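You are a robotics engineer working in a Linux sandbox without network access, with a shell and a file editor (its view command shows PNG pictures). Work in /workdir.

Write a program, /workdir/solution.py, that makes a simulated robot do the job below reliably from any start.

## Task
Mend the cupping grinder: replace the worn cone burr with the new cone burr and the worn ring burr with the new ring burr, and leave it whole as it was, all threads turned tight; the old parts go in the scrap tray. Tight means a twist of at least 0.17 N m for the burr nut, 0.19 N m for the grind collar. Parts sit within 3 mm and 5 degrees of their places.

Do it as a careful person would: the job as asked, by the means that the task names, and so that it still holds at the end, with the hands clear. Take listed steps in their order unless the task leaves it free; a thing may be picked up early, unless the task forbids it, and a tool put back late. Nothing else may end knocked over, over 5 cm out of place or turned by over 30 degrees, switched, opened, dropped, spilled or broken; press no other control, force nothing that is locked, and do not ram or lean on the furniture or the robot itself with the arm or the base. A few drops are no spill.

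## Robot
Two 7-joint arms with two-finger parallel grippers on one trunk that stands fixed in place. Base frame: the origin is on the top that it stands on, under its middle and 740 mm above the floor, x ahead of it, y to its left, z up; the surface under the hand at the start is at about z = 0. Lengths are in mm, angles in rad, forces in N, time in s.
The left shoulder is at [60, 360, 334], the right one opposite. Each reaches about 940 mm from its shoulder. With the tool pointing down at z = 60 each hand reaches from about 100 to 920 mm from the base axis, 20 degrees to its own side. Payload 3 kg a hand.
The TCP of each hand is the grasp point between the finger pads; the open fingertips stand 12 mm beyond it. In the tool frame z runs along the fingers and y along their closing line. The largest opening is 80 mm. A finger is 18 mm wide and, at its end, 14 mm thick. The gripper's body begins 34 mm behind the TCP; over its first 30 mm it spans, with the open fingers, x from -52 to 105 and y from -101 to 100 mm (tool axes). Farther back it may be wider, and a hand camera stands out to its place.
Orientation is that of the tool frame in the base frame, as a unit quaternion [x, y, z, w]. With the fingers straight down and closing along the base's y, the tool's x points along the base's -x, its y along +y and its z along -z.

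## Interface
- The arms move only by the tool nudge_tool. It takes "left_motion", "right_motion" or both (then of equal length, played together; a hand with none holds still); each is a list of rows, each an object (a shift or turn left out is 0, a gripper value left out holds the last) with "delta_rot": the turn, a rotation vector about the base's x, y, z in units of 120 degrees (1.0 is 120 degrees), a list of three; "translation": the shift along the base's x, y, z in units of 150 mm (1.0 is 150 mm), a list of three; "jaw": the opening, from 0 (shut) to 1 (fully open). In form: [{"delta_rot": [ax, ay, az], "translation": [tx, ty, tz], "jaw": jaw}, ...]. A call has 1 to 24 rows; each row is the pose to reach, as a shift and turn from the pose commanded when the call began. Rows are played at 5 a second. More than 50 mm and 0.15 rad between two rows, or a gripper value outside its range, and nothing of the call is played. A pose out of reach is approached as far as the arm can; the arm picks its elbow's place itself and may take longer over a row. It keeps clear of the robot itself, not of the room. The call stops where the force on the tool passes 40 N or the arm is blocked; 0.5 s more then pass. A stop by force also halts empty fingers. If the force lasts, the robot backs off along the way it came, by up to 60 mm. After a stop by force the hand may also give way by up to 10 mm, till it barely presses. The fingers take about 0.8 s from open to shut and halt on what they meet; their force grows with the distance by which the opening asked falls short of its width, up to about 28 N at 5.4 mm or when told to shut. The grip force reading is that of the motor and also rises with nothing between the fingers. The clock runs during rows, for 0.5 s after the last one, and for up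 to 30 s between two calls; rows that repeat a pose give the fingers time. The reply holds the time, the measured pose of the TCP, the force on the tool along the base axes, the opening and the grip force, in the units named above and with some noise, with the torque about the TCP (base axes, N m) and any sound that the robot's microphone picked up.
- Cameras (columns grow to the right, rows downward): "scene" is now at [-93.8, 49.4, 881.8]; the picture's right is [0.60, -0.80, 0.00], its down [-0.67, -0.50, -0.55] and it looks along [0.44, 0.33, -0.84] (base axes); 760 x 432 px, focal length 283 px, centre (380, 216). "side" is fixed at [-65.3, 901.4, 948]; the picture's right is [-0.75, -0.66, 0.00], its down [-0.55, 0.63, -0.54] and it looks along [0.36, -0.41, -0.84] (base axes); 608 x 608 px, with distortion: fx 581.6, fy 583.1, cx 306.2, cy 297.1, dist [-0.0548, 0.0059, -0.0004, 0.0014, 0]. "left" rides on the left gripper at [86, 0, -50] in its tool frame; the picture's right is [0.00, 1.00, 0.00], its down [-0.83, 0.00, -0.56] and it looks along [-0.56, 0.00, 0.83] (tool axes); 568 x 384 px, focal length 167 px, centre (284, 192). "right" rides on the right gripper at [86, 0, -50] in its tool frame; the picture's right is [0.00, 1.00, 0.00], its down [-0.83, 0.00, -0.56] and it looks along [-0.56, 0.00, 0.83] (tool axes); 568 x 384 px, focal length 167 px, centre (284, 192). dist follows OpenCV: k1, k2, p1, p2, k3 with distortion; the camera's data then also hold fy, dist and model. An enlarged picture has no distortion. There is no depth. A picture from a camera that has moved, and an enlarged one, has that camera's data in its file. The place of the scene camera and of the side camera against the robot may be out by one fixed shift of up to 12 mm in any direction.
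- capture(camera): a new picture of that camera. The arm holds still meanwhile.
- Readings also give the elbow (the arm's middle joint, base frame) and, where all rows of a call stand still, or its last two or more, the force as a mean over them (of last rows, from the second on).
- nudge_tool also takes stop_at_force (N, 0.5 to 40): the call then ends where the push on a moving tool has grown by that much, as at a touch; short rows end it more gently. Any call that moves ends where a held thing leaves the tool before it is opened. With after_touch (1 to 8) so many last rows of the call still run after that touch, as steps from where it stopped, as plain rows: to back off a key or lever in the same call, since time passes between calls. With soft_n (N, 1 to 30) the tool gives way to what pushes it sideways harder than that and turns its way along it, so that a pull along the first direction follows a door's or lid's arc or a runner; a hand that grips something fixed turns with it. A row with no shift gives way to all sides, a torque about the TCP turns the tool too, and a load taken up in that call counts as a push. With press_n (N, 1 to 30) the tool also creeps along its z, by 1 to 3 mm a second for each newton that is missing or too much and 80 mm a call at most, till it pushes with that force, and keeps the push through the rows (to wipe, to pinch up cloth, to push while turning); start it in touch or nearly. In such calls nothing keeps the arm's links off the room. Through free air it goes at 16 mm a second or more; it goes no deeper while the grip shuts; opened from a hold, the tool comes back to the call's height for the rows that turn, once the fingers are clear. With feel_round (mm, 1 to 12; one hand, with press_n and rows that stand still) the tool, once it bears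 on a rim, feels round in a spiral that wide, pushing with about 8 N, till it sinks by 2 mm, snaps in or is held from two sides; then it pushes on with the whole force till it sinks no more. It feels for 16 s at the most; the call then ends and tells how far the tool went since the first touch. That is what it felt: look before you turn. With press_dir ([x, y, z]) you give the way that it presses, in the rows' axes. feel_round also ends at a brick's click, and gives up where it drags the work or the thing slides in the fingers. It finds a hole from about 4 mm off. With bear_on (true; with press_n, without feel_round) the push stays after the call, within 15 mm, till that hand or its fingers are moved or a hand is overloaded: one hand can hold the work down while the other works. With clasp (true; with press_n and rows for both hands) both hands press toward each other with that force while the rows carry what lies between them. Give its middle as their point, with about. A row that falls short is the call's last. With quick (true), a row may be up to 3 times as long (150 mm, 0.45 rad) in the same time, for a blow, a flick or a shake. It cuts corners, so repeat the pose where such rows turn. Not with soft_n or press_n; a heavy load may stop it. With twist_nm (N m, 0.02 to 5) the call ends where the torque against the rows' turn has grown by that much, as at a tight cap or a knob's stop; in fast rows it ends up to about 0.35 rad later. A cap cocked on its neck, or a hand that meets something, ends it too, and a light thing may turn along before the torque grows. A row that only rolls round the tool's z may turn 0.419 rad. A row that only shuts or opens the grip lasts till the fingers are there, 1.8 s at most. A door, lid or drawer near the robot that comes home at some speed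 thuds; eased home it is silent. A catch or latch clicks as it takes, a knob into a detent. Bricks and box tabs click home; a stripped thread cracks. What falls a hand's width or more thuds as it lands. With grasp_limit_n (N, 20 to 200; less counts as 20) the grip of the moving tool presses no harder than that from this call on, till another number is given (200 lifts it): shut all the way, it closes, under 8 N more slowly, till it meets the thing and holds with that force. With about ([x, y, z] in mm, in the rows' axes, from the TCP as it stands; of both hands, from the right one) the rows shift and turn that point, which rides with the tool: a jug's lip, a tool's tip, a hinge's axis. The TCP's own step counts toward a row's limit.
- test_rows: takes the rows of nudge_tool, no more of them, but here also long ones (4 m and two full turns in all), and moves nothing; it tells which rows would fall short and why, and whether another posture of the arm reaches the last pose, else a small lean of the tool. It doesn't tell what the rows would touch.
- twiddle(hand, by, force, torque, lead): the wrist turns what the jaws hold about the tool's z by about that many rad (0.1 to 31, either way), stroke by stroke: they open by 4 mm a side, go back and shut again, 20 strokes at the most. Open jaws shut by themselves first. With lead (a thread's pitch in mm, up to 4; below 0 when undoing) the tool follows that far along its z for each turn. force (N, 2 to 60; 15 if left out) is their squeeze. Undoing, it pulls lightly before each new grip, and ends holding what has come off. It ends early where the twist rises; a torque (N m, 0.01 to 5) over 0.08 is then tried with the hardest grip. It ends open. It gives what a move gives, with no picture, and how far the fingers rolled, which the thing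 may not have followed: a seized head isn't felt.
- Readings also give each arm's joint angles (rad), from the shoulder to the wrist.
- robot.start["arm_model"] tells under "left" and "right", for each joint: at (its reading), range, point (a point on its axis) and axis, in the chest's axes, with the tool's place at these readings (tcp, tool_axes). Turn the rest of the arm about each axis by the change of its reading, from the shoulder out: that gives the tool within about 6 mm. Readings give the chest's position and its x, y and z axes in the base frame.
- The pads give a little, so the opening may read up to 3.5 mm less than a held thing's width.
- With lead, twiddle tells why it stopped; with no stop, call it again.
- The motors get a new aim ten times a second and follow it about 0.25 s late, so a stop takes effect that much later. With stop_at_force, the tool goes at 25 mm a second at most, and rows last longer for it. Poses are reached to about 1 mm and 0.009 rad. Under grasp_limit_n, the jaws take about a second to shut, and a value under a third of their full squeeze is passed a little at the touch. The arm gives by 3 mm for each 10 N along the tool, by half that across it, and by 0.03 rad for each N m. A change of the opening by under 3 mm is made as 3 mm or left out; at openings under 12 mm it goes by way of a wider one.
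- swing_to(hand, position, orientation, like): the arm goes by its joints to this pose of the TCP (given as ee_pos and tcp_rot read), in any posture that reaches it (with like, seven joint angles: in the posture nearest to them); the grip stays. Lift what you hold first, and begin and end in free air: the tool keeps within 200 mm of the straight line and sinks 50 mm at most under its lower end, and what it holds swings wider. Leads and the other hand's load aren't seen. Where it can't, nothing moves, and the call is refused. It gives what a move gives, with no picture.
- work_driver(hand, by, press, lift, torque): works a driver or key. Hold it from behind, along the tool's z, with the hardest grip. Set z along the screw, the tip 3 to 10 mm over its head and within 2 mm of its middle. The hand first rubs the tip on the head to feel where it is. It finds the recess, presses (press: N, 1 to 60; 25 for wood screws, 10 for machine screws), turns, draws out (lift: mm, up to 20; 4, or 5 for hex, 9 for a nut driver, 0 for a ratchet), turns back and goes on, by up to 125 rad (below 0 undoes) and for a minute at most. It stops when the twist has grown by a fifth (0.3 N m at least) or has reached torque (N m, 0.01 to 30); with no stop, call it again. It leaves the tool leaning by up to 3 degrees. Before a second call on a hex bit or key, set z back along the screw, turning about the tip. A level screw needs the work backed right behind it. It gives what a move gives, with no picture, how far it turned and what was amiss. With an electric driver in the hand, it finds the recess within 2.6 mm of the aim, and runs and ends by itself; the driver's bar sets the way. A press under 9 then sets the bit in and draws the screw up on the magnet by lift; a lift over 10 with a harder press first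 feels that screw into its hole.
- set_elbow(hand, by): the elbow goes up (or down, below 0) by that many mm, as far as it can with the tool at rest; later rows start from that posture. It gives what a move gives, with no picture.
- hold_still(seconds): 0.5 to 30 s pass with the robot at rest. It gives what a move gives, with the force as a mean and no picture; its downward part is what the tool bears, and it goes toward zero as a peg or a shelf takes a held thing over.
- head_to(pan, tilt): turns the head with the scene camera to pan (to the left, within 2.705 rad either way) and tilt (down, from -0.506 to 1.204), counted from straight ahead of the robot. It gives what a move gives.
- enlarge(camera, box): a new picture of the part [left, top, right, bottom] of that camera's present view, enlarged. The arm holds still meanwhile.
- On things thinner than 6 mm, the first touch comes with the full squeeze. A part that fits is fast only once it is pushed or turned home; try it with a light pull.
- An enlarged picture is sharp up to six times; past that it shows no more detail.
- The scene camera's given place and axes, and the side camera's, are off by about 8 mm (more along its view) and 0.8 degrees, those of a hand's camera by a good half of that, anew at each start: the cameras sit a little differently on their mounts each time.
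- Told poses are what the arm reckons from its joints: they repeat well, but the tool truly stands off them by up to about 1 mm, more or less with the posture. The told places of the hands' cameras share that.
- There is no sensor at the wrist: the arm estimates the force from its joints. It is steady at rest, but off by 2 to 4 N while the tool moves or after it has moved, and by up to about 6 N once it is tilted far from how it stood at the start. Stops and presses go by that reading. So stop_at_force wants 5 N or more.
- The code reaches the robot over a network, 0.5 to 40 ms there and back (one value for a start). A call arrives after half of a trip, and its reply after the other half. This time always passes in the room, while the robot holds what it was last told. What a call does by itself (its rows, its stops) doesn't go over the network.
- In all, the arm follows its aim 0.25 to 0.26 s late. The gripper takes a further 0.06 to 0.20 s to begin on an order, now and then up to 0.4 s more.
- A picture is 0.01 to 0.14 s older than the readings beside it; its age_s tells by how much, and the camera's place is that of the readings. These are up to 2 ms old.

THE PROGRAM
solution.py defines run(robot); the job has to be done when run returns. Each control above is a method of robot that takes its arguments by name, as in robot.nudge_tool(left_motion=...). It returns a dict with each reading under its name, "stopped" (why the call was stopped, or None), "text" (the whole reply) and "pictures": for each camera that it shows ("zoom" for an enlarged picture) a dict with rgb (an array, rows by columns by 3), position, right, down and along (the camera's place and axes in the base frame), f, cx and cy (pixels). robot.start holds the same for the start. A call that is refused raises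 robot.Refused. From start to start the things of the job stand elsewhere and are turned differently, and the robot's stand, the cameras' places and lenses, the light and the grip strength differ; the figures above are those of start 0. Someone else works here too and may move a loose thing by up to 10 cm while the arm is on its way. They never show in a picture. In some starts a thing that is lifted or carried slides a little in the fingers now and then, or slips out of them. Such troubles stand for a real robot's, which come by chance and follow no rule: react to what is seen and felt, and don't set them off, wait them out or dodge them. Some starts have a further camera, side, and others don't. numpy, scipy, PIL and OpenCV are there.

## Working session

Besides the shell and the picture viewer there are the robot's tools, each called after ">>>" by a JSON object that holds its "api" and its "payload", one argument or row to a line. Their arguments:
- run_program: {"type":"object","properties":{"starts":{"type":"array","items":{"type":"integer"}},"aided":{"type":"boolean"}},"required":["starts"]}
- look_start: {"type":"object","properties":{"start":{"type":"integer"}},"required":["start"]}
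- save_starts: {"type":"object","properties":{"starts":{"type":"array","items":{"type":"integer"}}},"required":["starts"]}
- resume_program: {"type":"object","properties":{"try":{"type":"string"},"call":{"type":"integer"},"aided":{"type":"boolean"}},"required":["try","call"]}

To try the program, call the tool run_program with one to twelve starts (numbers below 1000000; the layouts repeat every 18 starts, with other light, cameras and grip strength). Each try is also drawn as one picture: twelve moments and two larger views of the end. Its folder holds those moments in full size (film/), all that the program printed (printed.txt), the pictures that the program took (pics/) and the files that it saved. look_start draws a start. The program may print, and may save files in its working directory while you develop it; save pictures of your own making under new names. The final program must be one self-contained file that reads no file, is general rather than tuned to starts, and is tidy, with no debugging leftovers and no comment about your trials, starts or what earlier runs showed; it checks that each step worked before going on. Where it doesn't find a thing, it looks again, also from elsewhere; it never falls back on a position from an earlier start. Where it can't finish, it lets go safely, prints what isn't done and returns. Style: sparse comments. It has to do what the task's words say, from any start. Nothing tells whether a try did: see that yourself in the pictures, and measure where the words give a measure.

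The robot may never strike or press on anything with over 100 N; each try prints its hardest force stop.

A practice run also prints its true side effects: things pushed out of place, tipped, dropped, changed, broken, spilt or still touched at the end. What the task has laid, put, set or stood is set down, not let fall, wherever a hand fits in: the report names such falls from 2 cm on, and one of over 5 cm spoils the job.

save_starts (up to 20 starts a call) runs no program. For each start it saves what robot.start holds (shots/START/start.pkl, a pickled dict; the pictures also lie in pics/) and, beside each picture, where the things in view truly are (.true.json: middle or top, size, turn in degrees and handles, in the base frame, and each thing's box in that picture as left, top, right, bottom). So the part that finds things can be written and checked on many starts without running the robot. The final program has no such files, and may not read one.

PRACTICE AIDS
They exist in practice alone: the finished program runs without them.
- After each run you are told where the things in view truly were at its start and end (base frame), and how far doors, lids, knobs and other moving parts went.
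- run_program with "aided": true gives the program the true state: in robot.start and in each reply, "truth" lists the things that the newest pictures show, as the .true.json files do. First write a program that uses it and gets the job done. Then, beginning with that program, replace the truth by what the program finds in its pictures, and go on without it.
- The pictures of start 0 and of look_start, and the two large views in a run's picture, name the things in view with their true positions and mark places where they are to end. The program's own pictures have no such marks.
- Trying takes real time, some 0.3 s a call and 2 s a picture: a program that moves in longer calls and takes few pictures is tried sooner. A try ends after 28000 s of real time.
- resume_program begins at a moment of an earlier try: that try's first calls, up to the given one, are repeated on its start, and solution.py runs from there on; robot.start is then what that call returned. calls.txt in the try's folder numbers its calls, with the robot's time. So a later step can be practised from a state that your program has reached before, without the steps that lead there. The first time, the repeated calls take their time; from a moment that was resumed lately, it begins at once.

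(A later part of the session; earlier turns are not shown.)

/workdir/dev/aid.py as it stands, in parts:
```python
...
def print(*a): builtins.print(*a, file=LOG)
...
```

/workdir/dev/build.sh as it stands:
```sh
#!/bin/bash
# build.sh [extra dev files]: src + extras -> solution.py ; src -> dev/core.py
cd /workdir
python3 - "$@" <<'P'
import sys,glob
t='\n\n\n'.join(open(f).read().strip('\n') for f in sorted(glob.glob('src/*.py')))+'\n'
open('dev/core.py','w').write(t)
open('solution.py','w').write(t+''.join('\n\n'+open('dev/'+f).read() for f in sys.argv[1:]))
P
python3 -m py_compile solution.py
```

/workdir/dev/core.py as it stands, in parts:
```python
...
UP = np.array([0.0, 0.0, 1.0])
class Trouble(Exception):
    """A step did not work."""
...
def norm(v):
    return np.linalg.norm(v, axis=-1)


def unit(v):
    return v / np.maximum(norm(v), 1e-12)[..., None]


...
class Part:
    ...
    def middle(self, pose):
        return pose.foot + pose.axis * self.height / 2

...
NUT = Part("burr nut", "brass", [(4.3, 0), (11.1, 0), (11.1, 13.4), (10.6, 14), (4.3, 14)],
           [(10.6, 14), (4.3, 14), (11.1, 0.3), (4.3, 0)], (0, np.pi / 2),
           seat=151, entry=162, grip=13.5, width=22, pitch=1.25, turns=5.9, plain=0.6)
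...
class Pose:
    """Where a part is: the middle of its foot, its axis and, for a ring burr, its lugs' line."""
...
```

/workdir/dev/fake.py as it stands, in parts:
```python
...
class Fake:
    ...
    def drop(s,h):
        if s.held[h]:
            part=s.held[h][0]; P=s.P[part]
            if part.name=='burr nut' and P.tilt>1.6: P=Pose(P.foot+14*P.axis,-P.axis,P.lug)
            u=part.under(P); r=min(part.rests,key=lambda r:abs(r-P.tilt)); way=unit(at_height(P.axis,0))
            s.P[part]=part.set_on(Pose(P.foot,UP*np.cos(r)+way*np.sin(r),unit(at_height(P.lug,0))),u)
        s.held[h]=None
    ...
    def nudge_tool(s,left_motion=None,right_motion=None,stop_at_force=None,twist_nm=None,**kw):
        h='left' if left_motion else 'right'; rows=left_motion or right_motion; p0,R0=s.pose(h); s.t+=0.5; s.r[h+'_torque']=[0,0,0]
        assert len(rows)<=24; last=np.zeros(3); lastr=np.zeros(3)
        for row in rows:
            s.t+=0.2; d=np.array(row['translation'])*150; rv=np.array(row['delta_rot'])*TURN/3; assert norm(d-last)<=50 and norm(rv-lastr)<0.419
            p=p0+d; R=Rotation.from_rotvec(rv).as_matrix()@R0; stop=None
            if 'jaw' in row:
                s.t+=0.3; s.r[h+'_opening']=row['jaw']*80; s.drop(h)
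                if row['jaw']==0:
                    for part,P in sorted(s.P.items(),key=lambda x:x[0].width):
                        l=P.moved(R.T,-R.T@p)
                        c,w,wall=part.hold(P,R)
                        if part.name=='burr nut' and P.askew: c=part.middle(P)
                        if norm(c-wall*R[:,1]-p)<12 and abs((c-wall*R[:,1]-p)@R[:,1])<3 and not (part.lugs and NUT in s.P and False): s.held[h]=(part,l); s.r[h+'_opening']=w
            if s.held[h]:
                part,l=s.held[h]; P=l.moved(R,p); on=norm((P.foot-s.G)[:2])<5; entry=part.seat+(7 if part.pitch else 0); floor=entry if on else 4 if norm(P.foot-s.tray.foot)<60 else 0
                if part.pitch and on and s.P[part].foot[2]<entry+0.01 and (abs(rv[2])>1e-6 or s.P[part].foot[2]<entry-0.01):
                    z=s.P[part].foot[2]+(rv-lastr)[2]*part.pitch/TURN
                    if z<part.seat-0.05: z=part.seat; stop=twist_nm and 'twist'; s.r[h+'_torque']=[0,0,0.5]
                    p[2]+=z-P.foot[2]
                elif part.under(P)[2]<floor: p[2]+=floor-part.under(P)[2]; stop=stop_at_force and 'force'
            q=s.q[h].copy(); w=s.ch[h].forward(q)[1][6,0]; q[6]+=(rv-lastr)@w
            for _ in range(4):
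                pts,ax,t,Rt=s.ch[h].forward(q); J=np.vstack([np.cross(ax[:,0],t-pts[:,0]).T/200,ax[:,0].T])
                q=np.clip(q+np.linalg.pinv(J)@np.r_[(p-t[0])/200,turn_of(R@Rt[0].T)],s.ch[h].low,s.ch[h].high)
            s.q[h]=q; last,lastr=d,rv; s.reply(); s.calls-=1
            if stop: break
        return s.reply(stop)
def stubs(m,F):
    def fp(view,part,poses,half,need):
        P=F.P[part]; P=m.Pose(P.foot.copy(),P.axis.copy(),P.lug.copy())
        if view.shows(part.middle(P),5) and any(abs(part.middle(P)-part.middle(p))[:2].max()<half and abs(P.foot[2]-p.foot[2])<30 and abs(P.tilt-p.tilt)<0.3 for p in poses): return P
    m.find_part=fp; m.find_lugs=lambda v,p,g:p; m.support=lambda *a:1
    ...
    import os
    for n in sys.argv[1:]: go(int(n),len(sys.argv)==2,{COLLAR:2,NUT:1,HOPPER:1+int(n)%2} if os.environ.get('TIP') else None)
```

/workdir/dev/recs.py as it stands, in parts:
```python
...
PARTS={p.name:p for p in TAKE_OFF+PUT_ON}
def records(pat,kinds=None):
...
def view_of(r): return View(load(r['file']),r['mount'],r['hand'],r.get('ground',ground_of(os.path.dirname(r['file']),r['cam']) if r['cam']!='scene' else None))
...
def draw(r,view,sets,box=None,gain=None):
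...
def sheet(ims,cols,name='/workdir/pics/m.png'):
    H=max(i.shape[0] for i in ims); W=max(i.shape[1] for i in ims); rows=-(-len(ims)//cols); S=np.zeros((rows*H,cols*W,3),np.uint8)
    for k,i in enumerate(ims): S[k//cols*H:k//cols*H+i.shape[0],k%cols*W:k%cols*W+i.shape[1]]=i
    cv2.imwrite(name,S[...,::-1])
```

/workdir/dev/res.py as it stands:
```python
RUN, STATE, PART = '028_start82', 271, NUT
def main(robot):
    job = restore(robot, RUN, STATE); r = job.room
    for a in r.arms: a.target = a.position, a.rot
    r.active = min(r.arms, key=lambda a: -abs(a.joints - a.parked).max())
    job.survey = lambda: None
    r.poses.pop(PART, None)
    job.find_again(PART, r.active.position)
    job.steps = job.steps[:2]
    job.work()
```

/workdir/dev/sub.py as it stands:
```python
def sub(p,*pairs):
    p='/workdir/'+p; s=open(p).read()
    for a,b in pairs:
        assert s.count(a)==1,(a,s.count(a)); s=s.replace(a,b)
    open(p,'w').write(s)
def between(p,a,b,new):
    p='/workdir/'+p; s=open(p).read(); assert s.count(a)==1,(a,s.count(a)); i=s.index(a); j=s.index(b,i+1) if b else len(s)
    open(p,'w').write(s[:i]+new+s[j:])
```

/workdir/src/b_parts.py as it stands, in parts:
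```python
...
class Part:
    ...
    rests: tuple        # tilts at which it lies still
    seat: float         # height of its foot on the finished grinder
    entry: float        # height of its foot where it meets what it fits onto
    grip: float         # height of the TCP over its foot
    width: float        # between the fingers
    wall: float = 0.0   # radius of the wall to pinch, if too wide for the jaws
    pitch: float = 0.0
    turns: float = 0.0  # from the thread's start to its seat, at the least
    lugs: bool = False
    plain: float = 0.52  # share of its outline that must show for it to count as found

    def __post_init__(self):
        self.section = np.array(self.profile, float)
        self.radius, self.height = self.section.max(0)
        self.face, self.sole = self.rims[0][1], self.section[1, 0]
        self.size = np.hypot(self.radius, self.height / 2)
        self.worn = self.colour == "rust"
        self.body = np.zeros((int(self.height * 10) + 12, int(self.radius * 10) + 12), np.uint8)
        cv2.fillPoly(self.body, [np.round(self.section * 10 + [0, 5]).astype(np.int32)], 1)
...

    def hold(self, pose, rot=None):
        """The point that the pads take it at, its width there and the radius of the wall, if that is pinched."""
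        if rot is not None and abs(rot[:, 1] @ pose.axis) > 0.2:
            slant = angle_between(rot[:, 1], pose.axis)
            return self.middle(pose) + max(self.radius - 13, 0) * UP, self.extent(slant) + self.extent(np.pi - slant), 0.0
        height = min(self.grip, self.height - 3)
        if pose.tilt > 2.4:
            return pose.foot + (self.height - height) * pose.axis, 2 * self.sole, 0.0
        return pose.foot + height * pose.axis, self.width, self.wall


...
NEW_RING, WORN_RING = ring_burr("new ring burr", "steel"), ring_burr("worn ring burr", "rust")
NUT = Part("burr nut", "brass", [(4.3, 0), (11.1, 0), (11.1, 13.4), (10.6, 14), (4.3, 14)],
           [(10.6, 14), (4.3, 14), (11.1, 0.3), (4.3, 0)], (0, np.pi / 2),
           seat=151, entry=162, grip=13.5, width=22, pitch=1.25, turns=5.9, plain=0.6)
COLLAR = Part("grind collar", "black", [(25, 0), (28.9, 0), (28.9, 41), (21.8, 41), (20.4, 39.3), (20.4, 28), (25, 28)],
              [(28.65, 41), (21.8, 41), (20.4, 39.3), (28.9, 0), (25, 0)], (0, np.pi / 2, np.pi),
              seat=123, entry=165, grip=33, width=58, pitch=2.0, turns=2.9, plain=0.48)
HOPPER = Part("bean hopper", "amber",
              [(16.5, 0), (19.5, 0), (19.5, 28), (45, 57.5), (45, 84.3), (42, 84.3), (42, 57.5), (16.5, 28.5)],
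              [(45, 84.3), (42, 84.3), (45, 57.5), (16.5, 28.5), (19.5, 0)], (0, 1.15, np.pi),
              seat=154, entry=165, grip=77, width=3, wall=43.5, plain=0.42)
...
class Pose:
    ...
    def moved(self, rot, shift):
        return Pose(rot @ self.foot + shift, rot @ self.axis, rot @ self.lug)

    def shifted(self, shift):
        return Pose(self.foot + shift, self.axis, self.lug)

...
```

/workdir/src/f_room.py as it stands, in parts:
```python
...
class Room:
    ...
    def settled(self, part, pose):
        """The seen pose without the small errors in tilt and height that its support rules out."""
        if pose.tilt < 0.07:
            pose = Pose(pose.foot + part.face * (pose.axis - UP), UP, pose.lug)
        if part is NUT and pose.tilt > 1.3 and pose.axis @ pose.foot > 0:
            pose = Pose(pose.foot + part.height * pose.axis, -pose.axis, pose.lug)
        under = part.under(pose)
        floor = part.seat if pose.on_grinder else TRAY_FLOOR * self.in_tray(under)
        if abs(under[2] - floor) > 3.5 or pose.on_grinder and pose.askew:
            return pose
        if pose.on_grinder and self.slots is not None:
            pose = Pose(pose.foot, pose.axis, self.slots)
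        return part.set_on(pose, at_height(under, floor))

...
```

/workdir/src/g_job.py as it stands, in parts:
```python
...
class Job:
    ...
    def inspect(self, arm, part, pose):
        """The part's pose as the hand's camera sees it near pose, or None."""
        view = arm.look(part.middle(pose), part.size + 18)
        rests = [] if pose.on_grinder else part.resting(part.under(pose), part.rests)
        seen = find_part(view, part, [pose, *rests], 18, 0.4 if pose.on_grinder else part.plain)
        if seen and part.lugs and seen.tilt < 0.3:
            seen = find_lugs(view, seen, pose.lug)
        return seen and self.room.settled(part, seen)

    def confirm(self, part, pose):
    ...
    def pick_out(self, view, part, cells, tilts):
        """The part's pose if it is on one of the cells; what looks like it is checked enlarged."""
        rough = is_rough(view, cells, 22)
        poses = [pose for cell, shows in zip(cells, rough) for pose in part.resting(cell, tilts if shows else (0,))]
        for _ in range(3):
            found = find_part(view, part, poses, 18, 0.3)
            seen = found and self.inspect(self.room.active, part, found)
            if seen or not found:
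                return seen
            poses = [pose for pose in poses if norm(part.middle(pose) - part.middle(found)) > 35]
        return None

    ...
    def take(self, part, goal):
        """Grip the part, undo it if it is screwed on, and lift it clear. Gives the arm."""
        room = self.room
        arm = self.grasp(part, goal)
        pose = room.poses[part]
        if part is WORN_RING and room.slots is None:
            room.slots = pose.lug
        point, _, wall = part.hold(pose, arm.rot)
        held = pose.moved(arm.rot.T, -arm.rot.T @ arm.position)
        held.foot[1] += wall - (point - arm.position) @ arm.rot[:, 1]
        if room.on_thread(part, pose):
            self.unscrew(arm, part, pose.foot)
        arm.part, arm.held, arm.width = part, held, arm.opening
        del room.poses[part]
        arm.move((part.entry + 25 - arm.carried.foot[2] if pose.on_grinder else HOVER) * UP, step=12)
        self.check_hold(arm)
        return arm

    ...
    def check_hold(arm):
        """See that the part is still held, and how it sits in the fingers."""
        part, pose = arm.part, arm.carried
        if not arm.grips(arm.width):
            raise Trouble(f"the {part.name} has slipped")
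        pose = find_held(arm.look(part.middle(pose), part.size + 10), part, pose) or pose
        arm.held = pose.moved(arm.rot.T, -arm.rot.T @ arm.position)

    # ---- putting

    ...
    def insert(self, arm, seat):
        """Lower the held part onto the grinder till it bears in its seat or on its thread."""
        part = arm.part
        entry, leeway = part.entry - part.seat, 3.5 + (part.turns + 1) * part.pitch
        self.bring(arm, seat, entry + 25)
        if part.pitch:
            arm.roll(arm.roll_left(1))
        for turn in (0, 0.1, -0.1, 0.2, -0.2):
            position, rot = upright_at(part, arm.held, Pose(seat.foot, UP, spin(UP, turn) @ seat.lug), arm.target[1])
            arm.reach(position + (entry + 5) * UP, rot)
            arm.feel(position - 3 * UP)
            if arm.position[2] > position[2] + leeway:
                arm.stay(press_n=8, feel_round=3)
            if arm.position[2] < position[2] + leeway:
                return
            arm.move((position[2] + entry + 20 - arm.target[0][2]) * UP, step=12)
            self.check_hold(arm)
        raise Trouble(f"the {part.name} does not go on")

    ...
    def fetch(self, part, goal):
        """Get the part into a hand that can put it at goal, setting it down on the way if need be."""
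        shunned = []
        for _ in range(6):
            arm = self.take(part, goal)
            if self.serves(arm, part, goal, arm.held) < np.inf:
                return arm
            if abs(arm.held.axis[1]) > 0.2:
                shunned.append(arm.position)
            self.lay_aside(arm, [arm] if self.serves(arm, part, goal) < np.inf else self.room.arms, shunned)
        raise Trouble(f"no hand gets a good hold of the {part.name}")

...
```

```bash
cd /workdir/dev; cat recs.py; ls ../runs/029_start82/pics | head -5; ls ../runs/029_start82/pics | wc -l
```

```text
import sys,glob,pickle,os,json
sys.path.insert(0,'/workdir/dev')
from core import *
from v0 import load
np.set_printoptions(precision=2,suppress=True,linewidth=200)
PARTS={p.name:p for p in TAKE_OFF+PUT_ON}
def records(pat,kinds=None):
    for d in sorted(glob.glob('/workdir/runs/'+pat)):
        if not os.path.exists(d+'/rec.pkl'): continue
        files=[f for f in sorted(glob.glob(d+'/pics/*.png'),key=lambda f:int(os.path.basename(f).split('_')[0])) if not os.path.basename(f).startswith('000_')]
        R=pickle.load(open(d+'/rec.pkl','rb')); mounts=pickle.load(open(d+'/mounts.pkl','rb')) if os.path.exists(d+'/mounts.pkl') else {r['cam']:r['mount'] for r in R if r['kind']=='mount'}
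        for r in R:
            if r['kind']=='mount' or (kinds and r['kind'] not in kinds): continue
            r['run']=os.path.basename(d); r['file']=files[r['pic']-1]; r['cal']=r['mount'] is not None
            r['mount']=mounts.get(r['cam'],r['mount']); r['t']=next((t for t in r['truth'] if t['name']==r.get('part')),None)
            yield r
import functools
@functools.cache
def ground_of(d,cam): 
    im=load(f'{d}/000_{cam}.png')['rgb']; return np.median(im,(0,1))
def view_of(r): return View(load(r['file']),r['mount'],r['hand'],r.get('ground',ground_of(os.path.dirname(r['file']),r['cam']) if r['cam']!='scene' else None))
def true_pose(r):
    p=PARTS[r['part']]; return Pose(np.array(r['t']['centre'],float)-p.height/2*UP,lug=heading(np.radians(r['t']['yaw'])))
def draw(r,view,sets,box=None,gain=None):
    im=load(r['file'])['rgb'].astype(np.float32)
    if box is not None:
        c,rad=box; u=view.project(c); h=rad*view.scale(c); k=380/(2*h)
    else: u=view.size/2; k=1; h=None
    W,H=(380,380) if h else view.size
    M=np.float32([[k,0,W/2-k*u[0]],[0,k,H/2-k*u[1]]]); im=cv2.warpAffine(im,M,(int(W),int(H)),flags=cv2.INTER_CUBIC)
    im=np.uint8(np.clip(255*(np.clip(im,0,255)/255)**(gain or 0.7),0,255)).copy()
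    for pts,col in sets:
        for q in view.project(pts)@M[:,:2].T+M[:,2]: cv2.circle(im,(int(round(q[0]*4)),int(round(q[1]*4))),4,col,-1,cv2.LINE_AA,2)
    cv2.putText(im,f"{r['run'][-2:]} {r['n']}",(3,12),0,0.45,(255,255,0)); return im
def sheet(ims,cols,name='/workdir/pics/m.png'):
    H=max(i.shape[0] for i in ims); W=max(i.shape[1] for i in ims); rows=-(-len(ims)//cols); S=np.zeros((rows*H,cols*W,3),np.uint8)
    for k,i in enumerate(ims): S[k//cols*H:k//cols*H+i.shape[0],k%cols*W:k%cols*W+i.shape[1]]=i
    cv2.imwrite(name,S[...,::-1])
1065_zoom.json
1065_zoom.png
1067_zoom.json
1067_zoom.png
1069_zoom.json
120
```

```bash
cd /workdir/dev; cat > t_nut.py <<'E'
from recs import *
ims=[]
for pat,lo in (('028_start82',0),('029_start82',0)):
    R=[r for r in records(pat) if r.get('part')=='burr nut' and r.get('got') and r['t'] and r['hand'] and norm(r['hand'][0]-r['t']['centre'])<90]
    print([(r['n'],r['kind']) for r in R])
    for r in (R[:4] if pat<'029' else [x for x in R if x['n'] in (337,343,535,320)]):
        v=view_of(r); P=Pose(*r['got']); ims.append(draw(r,v,[],(NUT.middle(P),17),0.8))
sheet(ims,4)
E
python3 t_nut.py
```

```text
[(162, 'part'), (220, 'held'), (223, 'held'), (229, 'part'), (274, 'part'), (280, 'held')]
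[(306, 'part'), (320, 'part'), (326, 'held'), (328, 'held'), (334, 'part'), (337, 'part'), (343, 'held'), (346, 'held'), (531, 'part'), (533, 'part'), (535, 'part'), (544, 'held'), (546, 'held'), (575, 'part'), (577, 'part'), (583, 'held'), (586, 'held'), (771, 'part'), (773, 'part'), (775, 'part'), (787, 'part'), (789, 'part'), (791, 'part'), (800, 'held'), (802, 'held'), (987, 'part'), (989, 'part'), (991, 'part'), (1000, 'held'), (1002, 'held')]Traceback (most recent call last):
  File "/workdir/dev/t_nut.py", line 7, in <module>
    v=view_of(r); P=Pose(*r['got']); ims.append(draw(r,v,[],(NUT.middle(P),17),0.8))
  File "/workdir/dev/recs.py", line 21, in view_of
    def view_of(r): return View(load(r['file']),r['mount'],r['hand'],r.get('ground',ground_of(os.path.dirname(r['file']),r['cam']) if r['cam']!='scene' else None))
                                                                                    ~~~~~~~~~^^^^^^^^^^^^^^^^^^^^^^^^^^^^^^^^^^^^^
  File "/workdir/dev/recs.py", line 20, in ground_of
    im=load(f'{d}/000_{cam}.png')['rgb']; return np.median(im,(0,1))
       ~~~~^^^^^^^^^^^^^^^^^^^^^^
  File "/workdir/dev/v0.py", line 7, in load
    j=json.load(open(f[:-4]+'.json')); j={k:(np.array(v) if isinstance(v,list) else v) for k,v in j.items()}; j['rgb']=np.array(Image.open(f).convert('RGB')); return j
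                ~~~~^^^^^^^^^^^^^^^^
FileNotFoundError: [Errno 2] No such file or directory: '/workdir/runs/029_start82/pics/000_right.json'
```

```bash
cd /workdir/dev; sed -i "s/r.get('ground',ground_of(os.path.dirname(r\['file'\]),r\['cam'\]) if r\['cam'\]!='scene' else None)/r['ground'] if 'ground' in r else ground_of(os.path.dirname(r['file']),r['cam']) if r['cam']!='scene' else None/" recs.py; ls ../runs/029_start82/pics | sort -n | head -4; python3 t_nut.py
```

```text
330_zoom.json
330_zoom.png
331_zoom.json
331_zoom.png
[(162, 'part'), (220, 'held'), (223, 'held'), (229, 'part'), (274, 'part'), (280, 'held')]
[(306, 'part'), (320, 'part'), (326, 'held'), (328, 'held'), (334, 'part'), (337, 'part'), (343, 'held'), (346, 'held'), (531, 'part'), (533, 'part'), (535, 'part'), (544, 'held'), (546, 'held'), (575, 'part'), (577, 'part'), (583, 'held'), (586, 'held'), (771, 'part'), (773, 'part'), (775, 'part'), (787, 'part'), (789, 'part'), (791, 'part'), (800, 'held'), (802, 'held'), (987, 'part'), (989, 'part'), (991, 'part'), (1000, 'held'), (1002, 'held')]
```

View /workdir/pics/m.png

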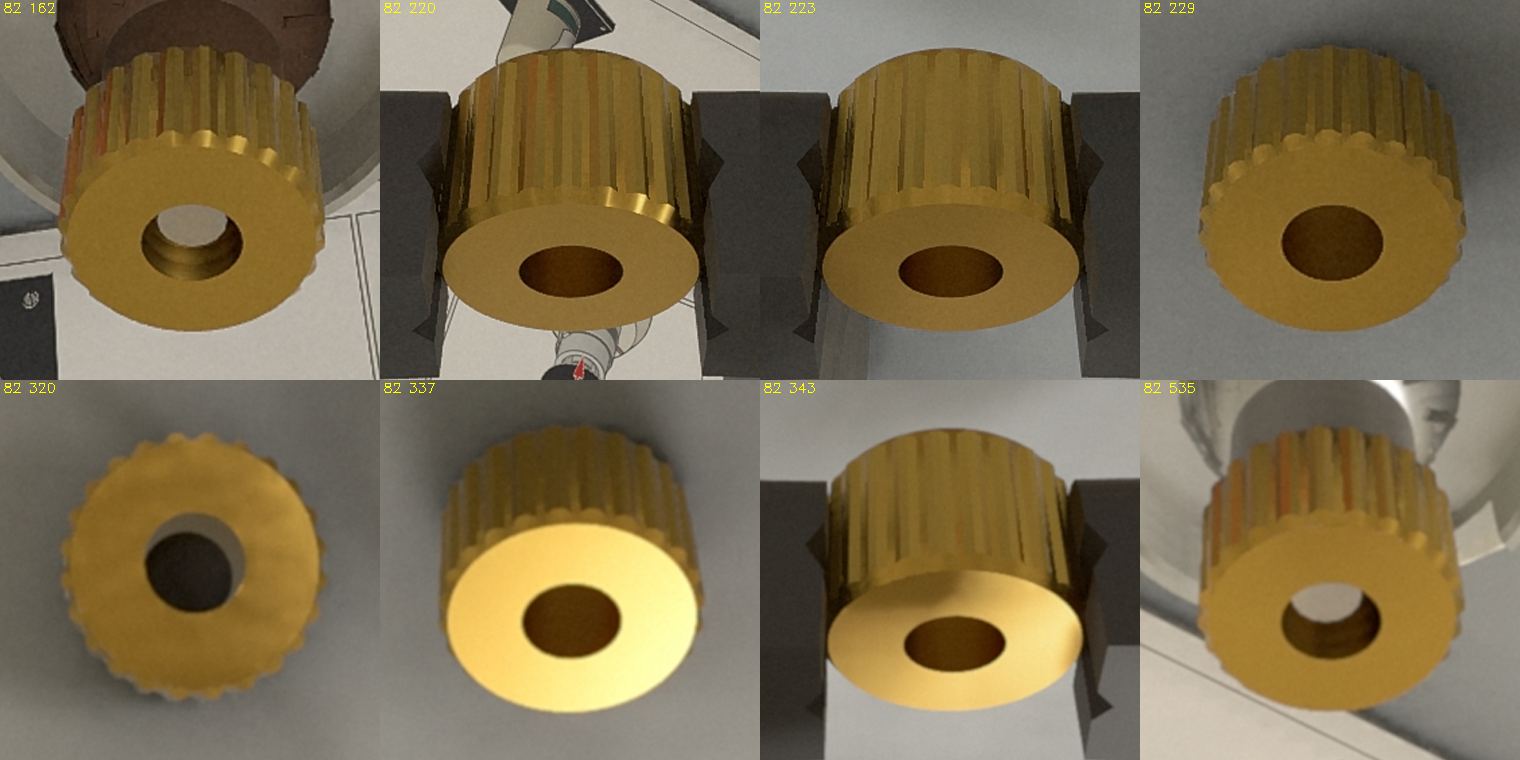

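```bash
cd /workdir/runs; for p in "grind collar" "new cone" "new ring" "bean hopper" "hopper lid"; do echo "== $p"; for d in 026_start* 028_start*; do awk -v p="$p" 'index($0,"install [\x27" p)==1{c=1;next} /^install/{c=0} c' $d/log.txt | awk '/^insert/{c=1} /^screw_on|jaw=/{c=0} c' | grep -E "stop_=7|press" | sed -E 's/.* p=\[([^]]*)\].*F=\[([^]]*)\].*m=[-0-9.]* (TOUCH)?.*/\1 \3/' | awk '{printf "%s%s ", $3, ($4?"T":"")}'; echo -n "| "; done; echo; done; grep -h "feel_=" 02[68]*/log.txt | cut -c1-330 | head; awk '/^install \[.burr nut/{c++} c==1' 028_start77/log.txt | sed -n 10,24p | cut -c1-190
```

```text
== grind collar
| | | 162.5T | | 161.8T | 162.7T | 203.4 223.1 222.8 203.5 162.4T | | | 162.7T | | 162.0T | 162.0T | 162.3T | 162.8T | 162.6T | 161.6T | | 162.4T | 162.8T | | 170.9T 161.6 | 162.2T | 
== new cone
27.0 23.0T 27.0 23.4T 30.5 26.7T 26.8 22.9T 27.7 24.5T 189.3T 189.0 188.7T 188.6 188.5T 188.3 188.1T 188.1 188.3T 188.0 26.6 23.1T | 153.9T | 153.1T | 153.4T | 153.3 | 153.4 | 153.9T | 231.6 265.7 277.8 211.9 191.4 153.5T | 153.9T | 153.4T | 153.5T | | 153.7T | 154.0T | 153.5 | 154.0T | 153.5T | 153.0T | 153.8T | 153.5T | 153.2T | | 153.2 | 153.5T | 
== new ring
| 153.5T | 153.5 | 153.5 153.0T | | 153.5T | 153.8T | 264.6 214.6 194.9 154.0T | | 153.4T | 156.7T | | 153.6T | 153.4T | 153.6 | 153.8 | 154.3T | 153.3T | | 157.4T | 153.5T | | 153.7 | 153.2T | 
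== bean hopper
| | | 231.5T | | 231.2 | 231.0T | 400.4 267.0 246.9 231.1 | | | 230.6T | | 231.9T | 230.8T | 231.4T | 231.4 | 231.2T | 231.2T | | 231.5T | 231.2T | | 231.0T | 230.7T | 
== hopper lid
| | | 257.1T | | 256.3T | 256.9T | 330.1 288.7 268.5 256.9T | | | 259.1T | | 256.9T | 257.0T | 256.8T | 257.0T | 257.2T | 256.6T | | 256.8T | 256.9 | | 256.8 | 256.3 | 
  #501 t=773 l n2 d=[0.0 0.0 0.0] rz=0.00 press=8 feel_=3 p=[355.8 396.9 189.0] yaw=-0.02 tilt=0.04 F=[2.1 2.0 7.1] Tz=-0.01 o=17.0 g=34 m=0.07  the left tool went since the first touch: [-0.7, -2.9, -0.3]
  #507 t=794 l n2 d=[0.0 0.0 0.0] rz=0.00 press=8 feel_=3 p=[355.0 397.0 188.6] yaw=-0.04 tilt=0.04 F=[2.0 -0.8 7.5] Tz=-0.01 o=17.0 g=34 m=0.06  the left tool went since the first touch: [-0.8, -2.5, -0.3]
  #513 t=814 l n2 d=[0.0 0.0 0.0] rz=0.00 press=8 feel_=3 p=[354.9 397.0 188.3] yaw=-0.06 tilt=0.05 F=[2.9 1.0 5.6] Tz=-0.15 o=17.0 g=34 m=0.06  the left tool went since the first touch: [-1.1, -2.8, -0.2]
  #519 t=835 l n2 d=[0.0 0.0 0.0] rz=0.00 press=8 feel_=3 p=[357.1 397.7 188.1] yaw=-0.08 tilt=0.05 F=[1.6 0.6 5.1] Tz=-0.20 o=17.0 g=34 m=0.06  the left tool went since the first touch: [0.2, -2.4, -0.1]
  #525 t=856 l n2 d=[0.0 0.0 0.0] rz=0.00 press=8 feel_=3 p=[355.2 396.8 188.0] yaw=-0.10 tilt=0.05 F=[-0.2 0.1 7.2] Tz=-0.14 o=17.0 g=34 m=0.06  the left tool went since the first touch: [-1.1, -2.7, 0.0]
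  #518 t=796 r n2 d=[0.0 0.0 0.0] rz=0.00 press=8 feel_=3 p=[306.3 350.9 161.6] yaw=-1.52 tilt=0.01 F=[1.3 -0.9 1.2] Tz=-0.18 o=58.3 g=37 m=0.47 STOP stopped in row 2 (right hand): it sank and bears again, or is held from two sides; the commanded pose is now the measure the right tool went since the first touch: [1.0, -1.4, -9.1
  #283 t=446 r n5 d=[0.0 0.0 50.0] rz=0.00 p=[198.0 41.2 63.8] yaw=2.88 tilt=0.00 F=[0.7 0.3 -0.9] Tz=-0.04 o=22.2 g=24 m=0.41  
  V284 held burr nut s=0.93 moved=[-0.4 -0.7 0.3] tilt=0.1 (was 0.0) err=[0.4 -1.1 0.3] [197.0 41.0 57.0] yaw=156 tilt=0 lug=90
insert ['right', ''] #284 real=743 cpu=55
  #285 t=448 r swing e=[0.4 -0.1 0.5] dq=0.08 p=[284.0 103.4 222.4] yaw=2.16 tilt=0.26 F=[-0.7 0.0 0.3] Tz=-0.03 o=22.2 g=24 m=0.55  
  #286 t=451 r swing e=[0.1 -0.1 -0.4] dq=0.07 p=[356.3 100.7 200.7] yaw=0.79 tilt=0.01 F=[0.0 0.8 0.7] Tz=0.11 o=22.2 g=24 m=0.83  
  V287 held burr nut s=0.96 moved=[-1.3 0.6 -0.6] tilt=0.1 (was 0.2) err=[-1.8 -0.4 -0.2] [356.0 101.0 194.0] yaw=36 tilt=0 lug=-30
  #288 t=454 r n9 d=[0.0 0.0 0.0] rz=3.56 p=[356.4 100.8 201.5] yaw=-1.95 tilt=0.01 F=[0.2 1.3 0.6] Tz=-0.04 o=22.1 g=24 m=0.39  
  #289 t=454 r n1 d=[1.4 1.7 -20.6] rz=0.00 p=[357.1 102.7 180.8] yaw=-1.94 tilt=0.01 F=[-0.5 0.8 1.3] Tz=0.07 o=22.1 g=24 m=0.40  
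  #290 t=456 r n10 d=[0.0 0.0 -19.0] rz=0.00 stop_=7 p=[358.1 103.5 175.0] yaw=-1.94 tilt=0.01 F=[-0.8 1.5 0.7] Tz=0.20 o=21.9 g=24 m=0.40 TOUCH 
screw_on ['right', 'burr nut', ''] #290 real=760 cpu=55
  #291 t=459 r n13 d=[-3.3 -0.7 -1.0] rz=-5.02 p=[354.3 101.6 174.3] yaw=-0.67 tilt=0.00 F=[1.4 0.9 0.8] Tz=0.16 o=21.9 g=24 m=0.44  
  #292 t=460 r n2 d=[0.0 0.0 0.0] rz=0.00 jaw=36 p=[354.2 101.6 174.3] yaw=-0.68 tilt=0.00 F=[1.3 1.2 0.5] Tz=0.22 o=35.8 g=0 m=0.43  
  #293 t=464 r n13 d=[0.0 0.0 0.0] rz=4.99 p=[354.3 101.6 174.3] yaw=-1.96 tilt=0.01 F=[0.5 1.8 -0.5] Tz=0.02 o=35.8 g=0 m=0.44  
  #294 t=464 r n1 d=[2.1 -1.9 -2.9] rz=0.01 p=[356.2 99.9 171.6] yaw=-1.96 tilt=0.00 F=[-0.2 1.7 1.2] Tz=-0.01 o=35.8 g=0 m=0.43  
  #295 t=466 r n2 d=[0.0 0.0 0.0] rz=0.00 jaw=0 p=[356.1 100.0 171.6] yaw=-1.96 tilt=0.00 F=[-0.7 2.0 1.4] Tz=-0.04 o=22.4 g=24 m=0.43  
```

```bash
cd /workdir/dev; cat > t_held2.py <<'E'
from recs import *
import collections
S=collections.defaultdict(list)
for pat in ('026*','028*'):
  prev=None
  for r in records(pat):
    if r['kind']=='held' and r['got'] and r['t'] and prev is not None and prev['kind'] in('part','lugs') :
        p=PARTS[r['part']]; R=r['hand'][1]; t=np.array(r['t']['centre'])
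        a,b=Pose(*r['pose']),Pose(*r['got'])
        if b.tilt<0.1 and a.tilt<0.1: S[p.name].append(np.r_[(p.middle(a)-t)@R,(p.middle(b)-t)@R])
    prev=r
for k,v in S.items():
    v=np.array(v); rms=lambda x:np.sqrt(np.mean(np.minimum(x**2,9),0))
    print(k,len(v),'prior',v[:,:3].mean(0),rms(v[:,:3]),'seen',v[:,3:].mean(0),rms(v[:,3:]),'avg',rms((v[:,:3]+v[:,3:])/2))
E
python3 t_held2.py
```

```text
hopper lid 39 prior [ 0.15 -0.05  0.08] [0.66 0.41 0.33] seen [ 0.14  0.03 -0.17] [0.58 0.6  0.32] avg [0.61 0.47 0.27]
bean hopper 39 prior [-0.12  0.61 -0.03] [0.54 0.74 0.36] seen [-0.28  0.14  0.14] [0.69 0.69 0.4 ] avg [0.56 0.63 0.33]
new cone burr 28 prior [-0.19  0.05  0.07] [0.63 0.46 0.36] seen [-0.7   0.09 -0.07] [0.93 0.63 0.53] avg [0.74 0.48 0.37]
grind collar 37 prior [0.08 0.03 0.22] [0.77 0.5  0.43] seen [ 0.02  0.23 -0.21] [0.57 0.78 0.45] avg [0.59 0.6  0.33]
worn ring burr 22 prior [ 0.32 -0.14  0.02] [0.79 0.39 0.31] seen [-0.1  -0.18 -0.06] [0.66 0.68 0.31] avg [0.67 0.51 0.28]
burr nut 43 prior [0.   0.02 0.01] [0.68 0.45 0.46] seen [-0.29  0.12 -0.08] [0.69 0.74 0.34] avg [0.6  0.54 0.35]
worn cone burr 28 prior [ 0.46 -0.2   0.07] [0.88 0.46 0.32] seen [ 0.32 -0.18 -0.29] [0.74 0.76 0.46] avg [0.78 0.57 0.33]
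new ring burr 26 prior [-0.05 -0.08 -0.04] [0.78 0.54 0.3 ] seen [-0.11  0.05 -0.08] [0.65 0.7  0.58] avg [0.66 0.57 0.38]
```

```bash
cd /workdir/dev; python3 - <<'E'
from sub import *
sub('src/b_parts.py',('''    lugs: bool = False
''','''    lugs: bool = False
    twofaced: bool = False  # looks the same either way up
'''),
('''    def hold(self, pose''','''    def facing(self, pose, way):
        """The pose with the top toward way, if the part's looks leave that open."""
        flip = self.twofaced and pose.axis @ way < 0
        return Pose(pose.foot + self.height * pose.axis, -pose.axis, pose.lug) if flip else pose

    def hold(self, pose'''),
('''[(4.3, 0), (11.1, 0), (11.1, 13.4), (10.6, 14), (4.3, 14)],
           [(10.6, 14), (4.3, 14), (11.1, 0.3), (4.3, 0)], (0, np.pi / 2),
           seat=151, entry=162, grip=13.5, width=22, pitch=1.25, turns=5.9, plain=0.6)''','''[(4.3, 0), (10.6, 0), (11.1, 0.6), (11.1, 13.4), (10.6, 14), (4.3, 14)],
           [(10.6, 14), (4.3, 14), (10.6, 0), (4.3, 0)], (0, np.pi / 2, np.pi),
           seat=151, entry=162, grip=13.5, width=22, pitch=1.25, turns=5.9, twofaced=True, plain=0.6)'''))
sub('src/f_room.py',('''        if part is NUT and pose.tilt > 1.3 and pose.axis @ pose.foot > 0:
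            pose = Pose(pose.foot + part.height * pose.axis, -pose.axis, pose.lug)
''',''))
sub('src/g_job.py',('''        return seen and self.room.settled(part, seen)
''','''        return seen and self.room.settled(part, part.facing(seen, pose.axis))
'''),
('''            seen = found and self.inspect(self.room.active, part, found)
''','''            seen = found and self.inspect(self.room.active, part, part.facing(found, 2 * UP - unit(found.foot)))
'''),
('''        arm.held = pose.moved(arm.rot.T, -arm.rot.T @ arm.position)

''','''        held = pose.moved(arm.rot.T, -arm.rot.T @ arm.position)
        arm.held = held.shifted((part.middle(arm.held) - part.middle(held)) * [0, 1, 0])

'''),
('''part.entry - part.seat, 3.5 + (part.turns + 1) * part.pitch''','''part.entry - part.seat, part.turns * part.pitch + (2.3 if part.pitch else 3.5)'''),
('''            if arm.position[2] < position[2] + leeway:
                return
''','''            if part.twofaced and arm.position[2] < position[2] + 3.5:
                arm.held = part.facing(arm.held, -arm.held.axis)
                raise Trouble(f"the {part.name} slides over its thread, so it is upside down")
            if arm.position[2] < position[2] + leeway:
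                return
'''))
sub('dev/fake.py',('''            if part.name=='burr nut' and P.tilt>1.6: P=Pose(P.foot+14*P.axis,-P.axis,P.lug)
''',''),("entry=part.seat+(7 if part.pitch else 0); floor","entry=part.seat+(6.5 if part.pitch and P.tilt<1 else 0); floor"),
("if part.pitch and on and s.P","if part.pitch and on and P.tilt<1 and s.P"),
("and abs(P.tilt-p.tilt)<0.3 for p","and abs(P.tilt-p.tilt)<0.3 for p"),
("{COLLAR:2,NUT:1,HOPPER:1+int(n)%2} if","{COLLAR:2,NUT:1+int(n)%2,HOPPER:1+int(n)%2} if"))
E
cd ..; dev/build.sh aid.py; cd dev; export OMP_NUM_THREADS=1; (TIP=1 timeout 570 python3 fake.py 3 4 1 > /tmp/a.txt 2>&1 &  (TIP=1 timeout 570 python3 fake.py 7 9 16) > /tmp/b.txt 2>&1; wait); cut -c1-700 /tmp/a.txt /tmp/b.txt
```

```text
3 Trouble('no hand gets a good hold of the burr nut') t=1012 calls=910 swings=159 cpu=128 survey t=67 lr lid:r [ 486 -210] hopper:r [ 406 -330] collar:r [306 270] ring:r [ 278 -205] nut:r [146 -10] cone:r [ 301 -159] cone:r nut:r [346 -70] RECOVER nut:rL2.6F [ 406 -130] nut:rL2.3F [146 110] nut:rL1.9 [146 -10] nut:rL1.9 [146 -10] nut:rL1.9 [146 -10] nut:rL1.9 [146 -10] RECOVER nut:rL1.9 [146 -10] nut:rL1.9 [146 -10] nut:rL1.9 [146 -10] nut:rL1.9 [146 -10] nut:rL1.9 [146 -10] nut:rL1.9 [146 -10] RECOVER nut:rL1.9 [146 -10] nut:rL1.9 [146 -10] nut:rL1.9 [146 -10] nut:rL1.9 [146 -10] nut:rL1.9 [146 -10] nut:rL1.9 [146 -10] RECOVER nut:rL1.9 [146 -10] nut:rL1.9 [146 -10] nut:rL1.9 [146 -10] nut:
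4 OK t=776 calls=571 swings=130 cpu=56 survey t=65 lr lid:r [156 100] hopper:r [216 -60] collar:r [ 536 -180] ring:l [ 350 -178] nut:l [436 280] cone:l [ 329 -226] cone:l nut:lL0.8F [436 280] nut:l [316 -20] RECOVER nut:lL2.3 [436 280] nut:lL0.9F [436 280] nut:l ring:r collar:rL1.9 [316 280] collar:rL1.1 [316 280] collar:r hopper:rL0.7 [216 -60] hopper:l lid:lF
1 OK t=776 calls=560 swings=132 cpu=57 survey t=67 lr lid:r [ 406 -170] hopper:r [ 466 -310] collar:r [146 110] ring:r [ 231 -194] nut:r [146 -10] cone:l [ 252 -242] cone:r nut:r [306 310] RECOVER nut:rL2.3F [326 230] nut:rL1.3 [326 230] nut:r ring:r collar:rL1.9 [306 250] collar:rL0.4F [306 250] collar:r hopper:rL1.7 [306 270] hopper:l lid:l
7 OK t=794 calls=589 swings=133 cpu=59 survey t=66 lr lid:r [ 376 -100] hopper:r [ 536 -160] collar:r [156 100] ring:r [ 227 -194] nut:r [236 -40] cone:l [ 217 -245] cone:lF nut:l [ 396 -240] RECOVER nut:lL2.3F [236 -40] nut:rL0.8F [236 -40] nut:r ring:r collar:lL1.9F [196 -40] collar:lL1.3 [ 376 -260] collar:lL0.6F [196 -40] collar:l hopper:lL1.7F [ 536 -140] hopper:lL0.8 [ 536 -140] hopper:l lid:l
9 OK t=800 calls=580 swings=126 cpu=47 survey t=64 lr lid:r [356 180] hopper:r [ 416 -340] collar:r [156  60] ring:l [ 277 -173] nut:l [176 -60] cone:l [ 283 -225] cone:lF nut:l [516 240] RECOVER nut:lL2.3 [176 -60] nut:lL1.9 [ 416 -180] nut:lL0.9F [176 -60] nut:l ring:r collar:rL1.9 [176 120] collar:rL1.3 [176 120] collar:r hopper:rL1.7 [176 120] hopper:rL0.8F [176 120] hopper:r lid:r
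16 OK t=870 calls=619 swings=165 cpu=74 survey t=95 lr lid:r [326 -10] hopper:r [186  10] collar:r [446 -10] ring:r [253 165] nut:r [346 150] cone:r [243 114] cone:lF [346  90] cone:r nut:rL1.1 [166 190] nut:rL0.9F [346 150] nut:r ring:l [346 130] ring:r collar:rL1.9F [446 -10] collar:rL1.6 [346 230] collar:rL0.8F [346 230] collar:r hopper:rL0.6 [186  10] hopper:r lid:r
```

```bash
cd /workdir/dev; python3 - <<'E'
from sub import *
sub('src/g_job.py',('''            if abs(arm.held.axis[1]) > 0.2:
''','''            if arm.held.axis[2] > -0.4:
'''))
sub('dev/res.py',('job.steps[:2]','job.steps[:1]'))
E
cd ..; dev/build.sh aid.py res.py; cd dev; export OMP_NUM_THREADS=1; (TIP=1 timeout 570 python3 fake.py 3 5 1 > /tmp/a.txt 2>&1 &  (TIP=1 timeout 570 python3 fake.py 11 13 15) > /tmp/b.txt 2>&1; wait); cut -c1-700 /tmp/a.txt /tmp/b.txt; grep -n -E "^(install|take)" ../runs/029_start82/log.txt | head -5; sed -n 300,380p ../runs/029_start82/calls.txt | tr '\n' ';' | cut -c1-1500
```

```text
3 OK t=932 calls=674 swings=159 cpu=77 survey t=67 lr lid:r [ 486 -210] hopper:r [ 406 -330] collar:r [306 270] ring:r [ 278 -205] nut:r [146 -10] cone:r [ 301 -159] cone:r nut:r [346 -70] RECOVER nut:rL2.6F [ 386 -230] nut:rL2.6 [146 110] nut:rL1.4 [146 -10] nut:lL1.6 [ 186 -110] nut:lL1.1F [266 -70] nut:lL0.8 [ 186 -110] RECOVER nut:l ring:lF collar:rL1.9F [146 110] collar:rL1.9 [206 -90] collar:rL1.1 [266 190] collar:r hopper:rL1.7 [266 210] hopper:rL0.5F [266 210] hopper:r lid:r
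5 OK t=850 calls=600 swings=150 cpu=61 survey t=71 lr lid:l [276 -80] hopper:l [396 460] collar:l [176  20] ring:l [ 388 -216] nut:l [396 280] cone:l [ 404 -265] cone:r nut:r [176 140] RECOVER nut:rL2.3F [316 280] nut:rL1.3 [416 -60] nut:r ring:lL0.3F [396 280] ring:r collar:rL1.9F [316 280] collar:rL1.1 [316 280] collar:r hopper:lL1.7 [ 536 -160] hopper:rL0.9 [316 280] hopper:r lid:l
1 OK t=814 calls=585 swings=143 cpu=67 survey t=67 lr lid:r [ 406 -170] hopper:r [ 466 -310] collar:r [146 110] ring:r [ 231 -194] nut:r [146 -10] cone:l [ 252 -242] cone:r nut:r [306 310] RECOVER nut:rL2.3F [346 190] nut:rL1.3 [386 270] nut:lL0.8F [166 -70] nut:l ring:r collar:rL1.9 [306 250] collar:rL0.4F [306 250] collar:r hopper:rL1.7 [306 270] hopper:l lid:l
11 OK t=864 calls=631 swings=154 cpu=67 survey t=86 lr lid:r [236  20] hopper:r [156 120] collar:r [416  60] ring:r [421 -55] nut:r [296 -80] cone:r [ 412 -106] cone:lF nut:r [ 516 -160] RECOVER nut:rL2.3 [296 -80] nut:rL1.1 [ 216 -100] nut:rL0.8 [296 -80] nut:r ring:lL0.3F [416 400] ring:l collar:lL1.9 [536 480] collar:lL0.6F [416 400] collar:lL0.3 [536 480] collar:l hopper:rL1.7F [ 276 -100] hopper:rL0.1 lid:r
13 OK t=965 calls=697 swings=185 cpu=117 survey t=65 lr lid:r [ 256 -110] hopper:r [ 396 -290] collar:r [256 190] ring:l [ 127 -200] nut:r [296 290] cone:r [ 150 -246] cone:lF nut:r [ 316 -190] RECOVER nut:rL2.6F [156 -50] nut:rL1.6F [216 250] nut:rL1.6 [296 370] nut:rL1.3 [296 230] nut:rL1.3 [256 310] nut:rL1.1 [336 290] RECOVER nut:r ring:r collar:lL1.9F [416 370] collar:rL1.3 [316 310] collar:r hopper:rL1.7 [256 190] hopper:rL1.2 [256 190] hopper:rL0.8 [256 190] hopper:r lid:rF
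15 OK t=811 calls=589 swings=136 cpu=59 survey t=65 lr lid:r [156 100] hopper:r [196 -40] collar:r [356 260] ring:r [ 284 -220] nut:r [396 -60] cone:r [ 292 -169] cone:r nut:r [436 220] RECOVER nut:rL2.6 [396 -60] nut:rL1.1 [ 416 -280] nut:rL0.8F [396 -60] nut:r ring:lL0.3F [496 300] ring:l collar:lL1.9 [516 320] collar:lL0.4F [516 320] collar:l hopper:lL1.7 [436 340] hopper:lF lid:lF
15:install ['burr nut'] #288 real=708 cpu=11
16:take ['burr nut', ''] #288 real=708 cpu=11
53:install ['burr nut'] #318 real=796 cpu=27
54:take ['burr nut', ''] #318 real=796 cpu=27
73:take ['burr nut', ''] #334 real=837 cpu=34
300 455.4 s swing_to;301 455.4 s enlarge;302 463.0 s swing_to;303 463.0 s enlarge;304 467.6 s swing_to;305 469.2 s swing_to;306 469.2 s enlarge;307 471.4 s enlarge;308 473.6 s swing_to;309 473.6 s enlarge;310 480.0 s swing_to;311 482.2 s swing_to;312 485.0 s swing_to;313 487.1 s swing_to;314 489.5 s swing_to;315 491.5 s swing_to;316 493.5 s swing_to;317 495.5 s swing_to;318 497.8 s swing_to;319 497.8 s enlarge;320 499.5 s nudge_tool;321 500.2 s nudge_tool;322 501.9 s nudge_tool;323 503.0 s nudge_tool;324 504.3 s nudge_tool;325 505.6 s nudge_tool;326 506.9 s nudge_tool;327 510.4 s swing_to;328 510.4 s enlarge;329 512.5 s enlarge;330 514.0 s swing_to;331 514.0 s enlarge;332 522.3 s swing_to;333 522.3 s enlarge;334 523.9 s nudge_tool;335 524.6 s nudge_tool;336 526.3 s nudge_tool;337 527.6 s nudge_tool;338 529.1 s nudge_tool;339 529.1 s enlarge;340 532.0 s swing_to;341 532.0 s enlarge;342 533.4 s nudge_tool;343 535.1 s nudge_tool;344 536.3 s nudge_tool;345 537.4 s nudge_tool;346 538.7 s nudge_tool;347 538.7 s enlarge;348 541.2 s swing_to;349 542.4 s swing_to;350 542.4 s enlarge;351 543.8 s nudge_tool;352 544.6 s nudge_tool;353 546.3 s nudge_tool;354 547.5 s nudge_tool;355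 549.0 s nudge_tool;356 549.0 s enlarge;357 551.3 s swing_to;358 552.5 s swing_to;359 552.5 s enlarge;360 555.3 s nudge_tool;361 556.0 s nudge_tool;362 557.4 s nudge_tool;363 560.5 s nudge_tool;364 561.6 s nudge_tool;365 564.7 s nudge_tool;366 565.5 s nudge_tool;367 566.8 s nudge_tool;368 569.9 s nudge_tool;369 5
```

>>> {"api": "resume_program", "payload": {
  "try": "029_start82",
  "call": 347,
  "aided": true
}}

```text
start 82: the program ran to its end; ended at 851 s after 224 calls; force stops 0; side effects: none; picture: runs/030_start82/film.png
truly, at the start (base frame, mm): new cone burr middle [365.0, 124.0, 11.0], turned -67.0 degrees; new ring burr middle [230.0, 135.0, 11.0], turned -27.0 degrees; bean hopper middle [356.0, 0.0, 196.0], turned -90.0 degrees; hopper lid middle [356.0, 0.0, 245.0], turned -90.0 degrees; grind collar middle [356.0, 0.0, 144.0], turned -90.0 degrees; scrap tray top [330.0, -184.0, 4.0], turned -67.0 degrees
truly, at the end (base frame, mm): new cone burr middle [356.0, 0.0, 140.0], turned -8.0 degrees; new ring burr middle [230.0, 135.0, 11.0], turned -27.0 degrees; bean hopper middle [176.0, -120.0, 42.0], turned -122.0 degrees; hopper lid middle [417.0, 340.0, 14.0], turned 73.0 degrees; burr nut middle [356.0, 0.0, 158.0], turned 10.0 degrees; grind collar middle [456.0, -140.0, 21.0], turned -30.0 degrees; worn cone burr middle [319.0, -157.0, 15.0], turned -150.0 degrees; worn ring burr middle [339.0, -207.0, 15.0], turned -120.0 degrees; scrap tray top [330.0, -184.0, 4.0], turned -67.0 degrees; grinder leaflet middle [579.0, 53.0, 133.0], turned -79.0 degrees; scrap tray middle [330.0, -184.0, 11.0], turned -67.0 degrees
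FINISHED 495 calls, real 636 #312 stopped in row 2 (right hand): it sank and bears again, or is held from two sides; the com; #312 the burr nut slides over its thread, so it is upside down; #312 recover burr nut
```

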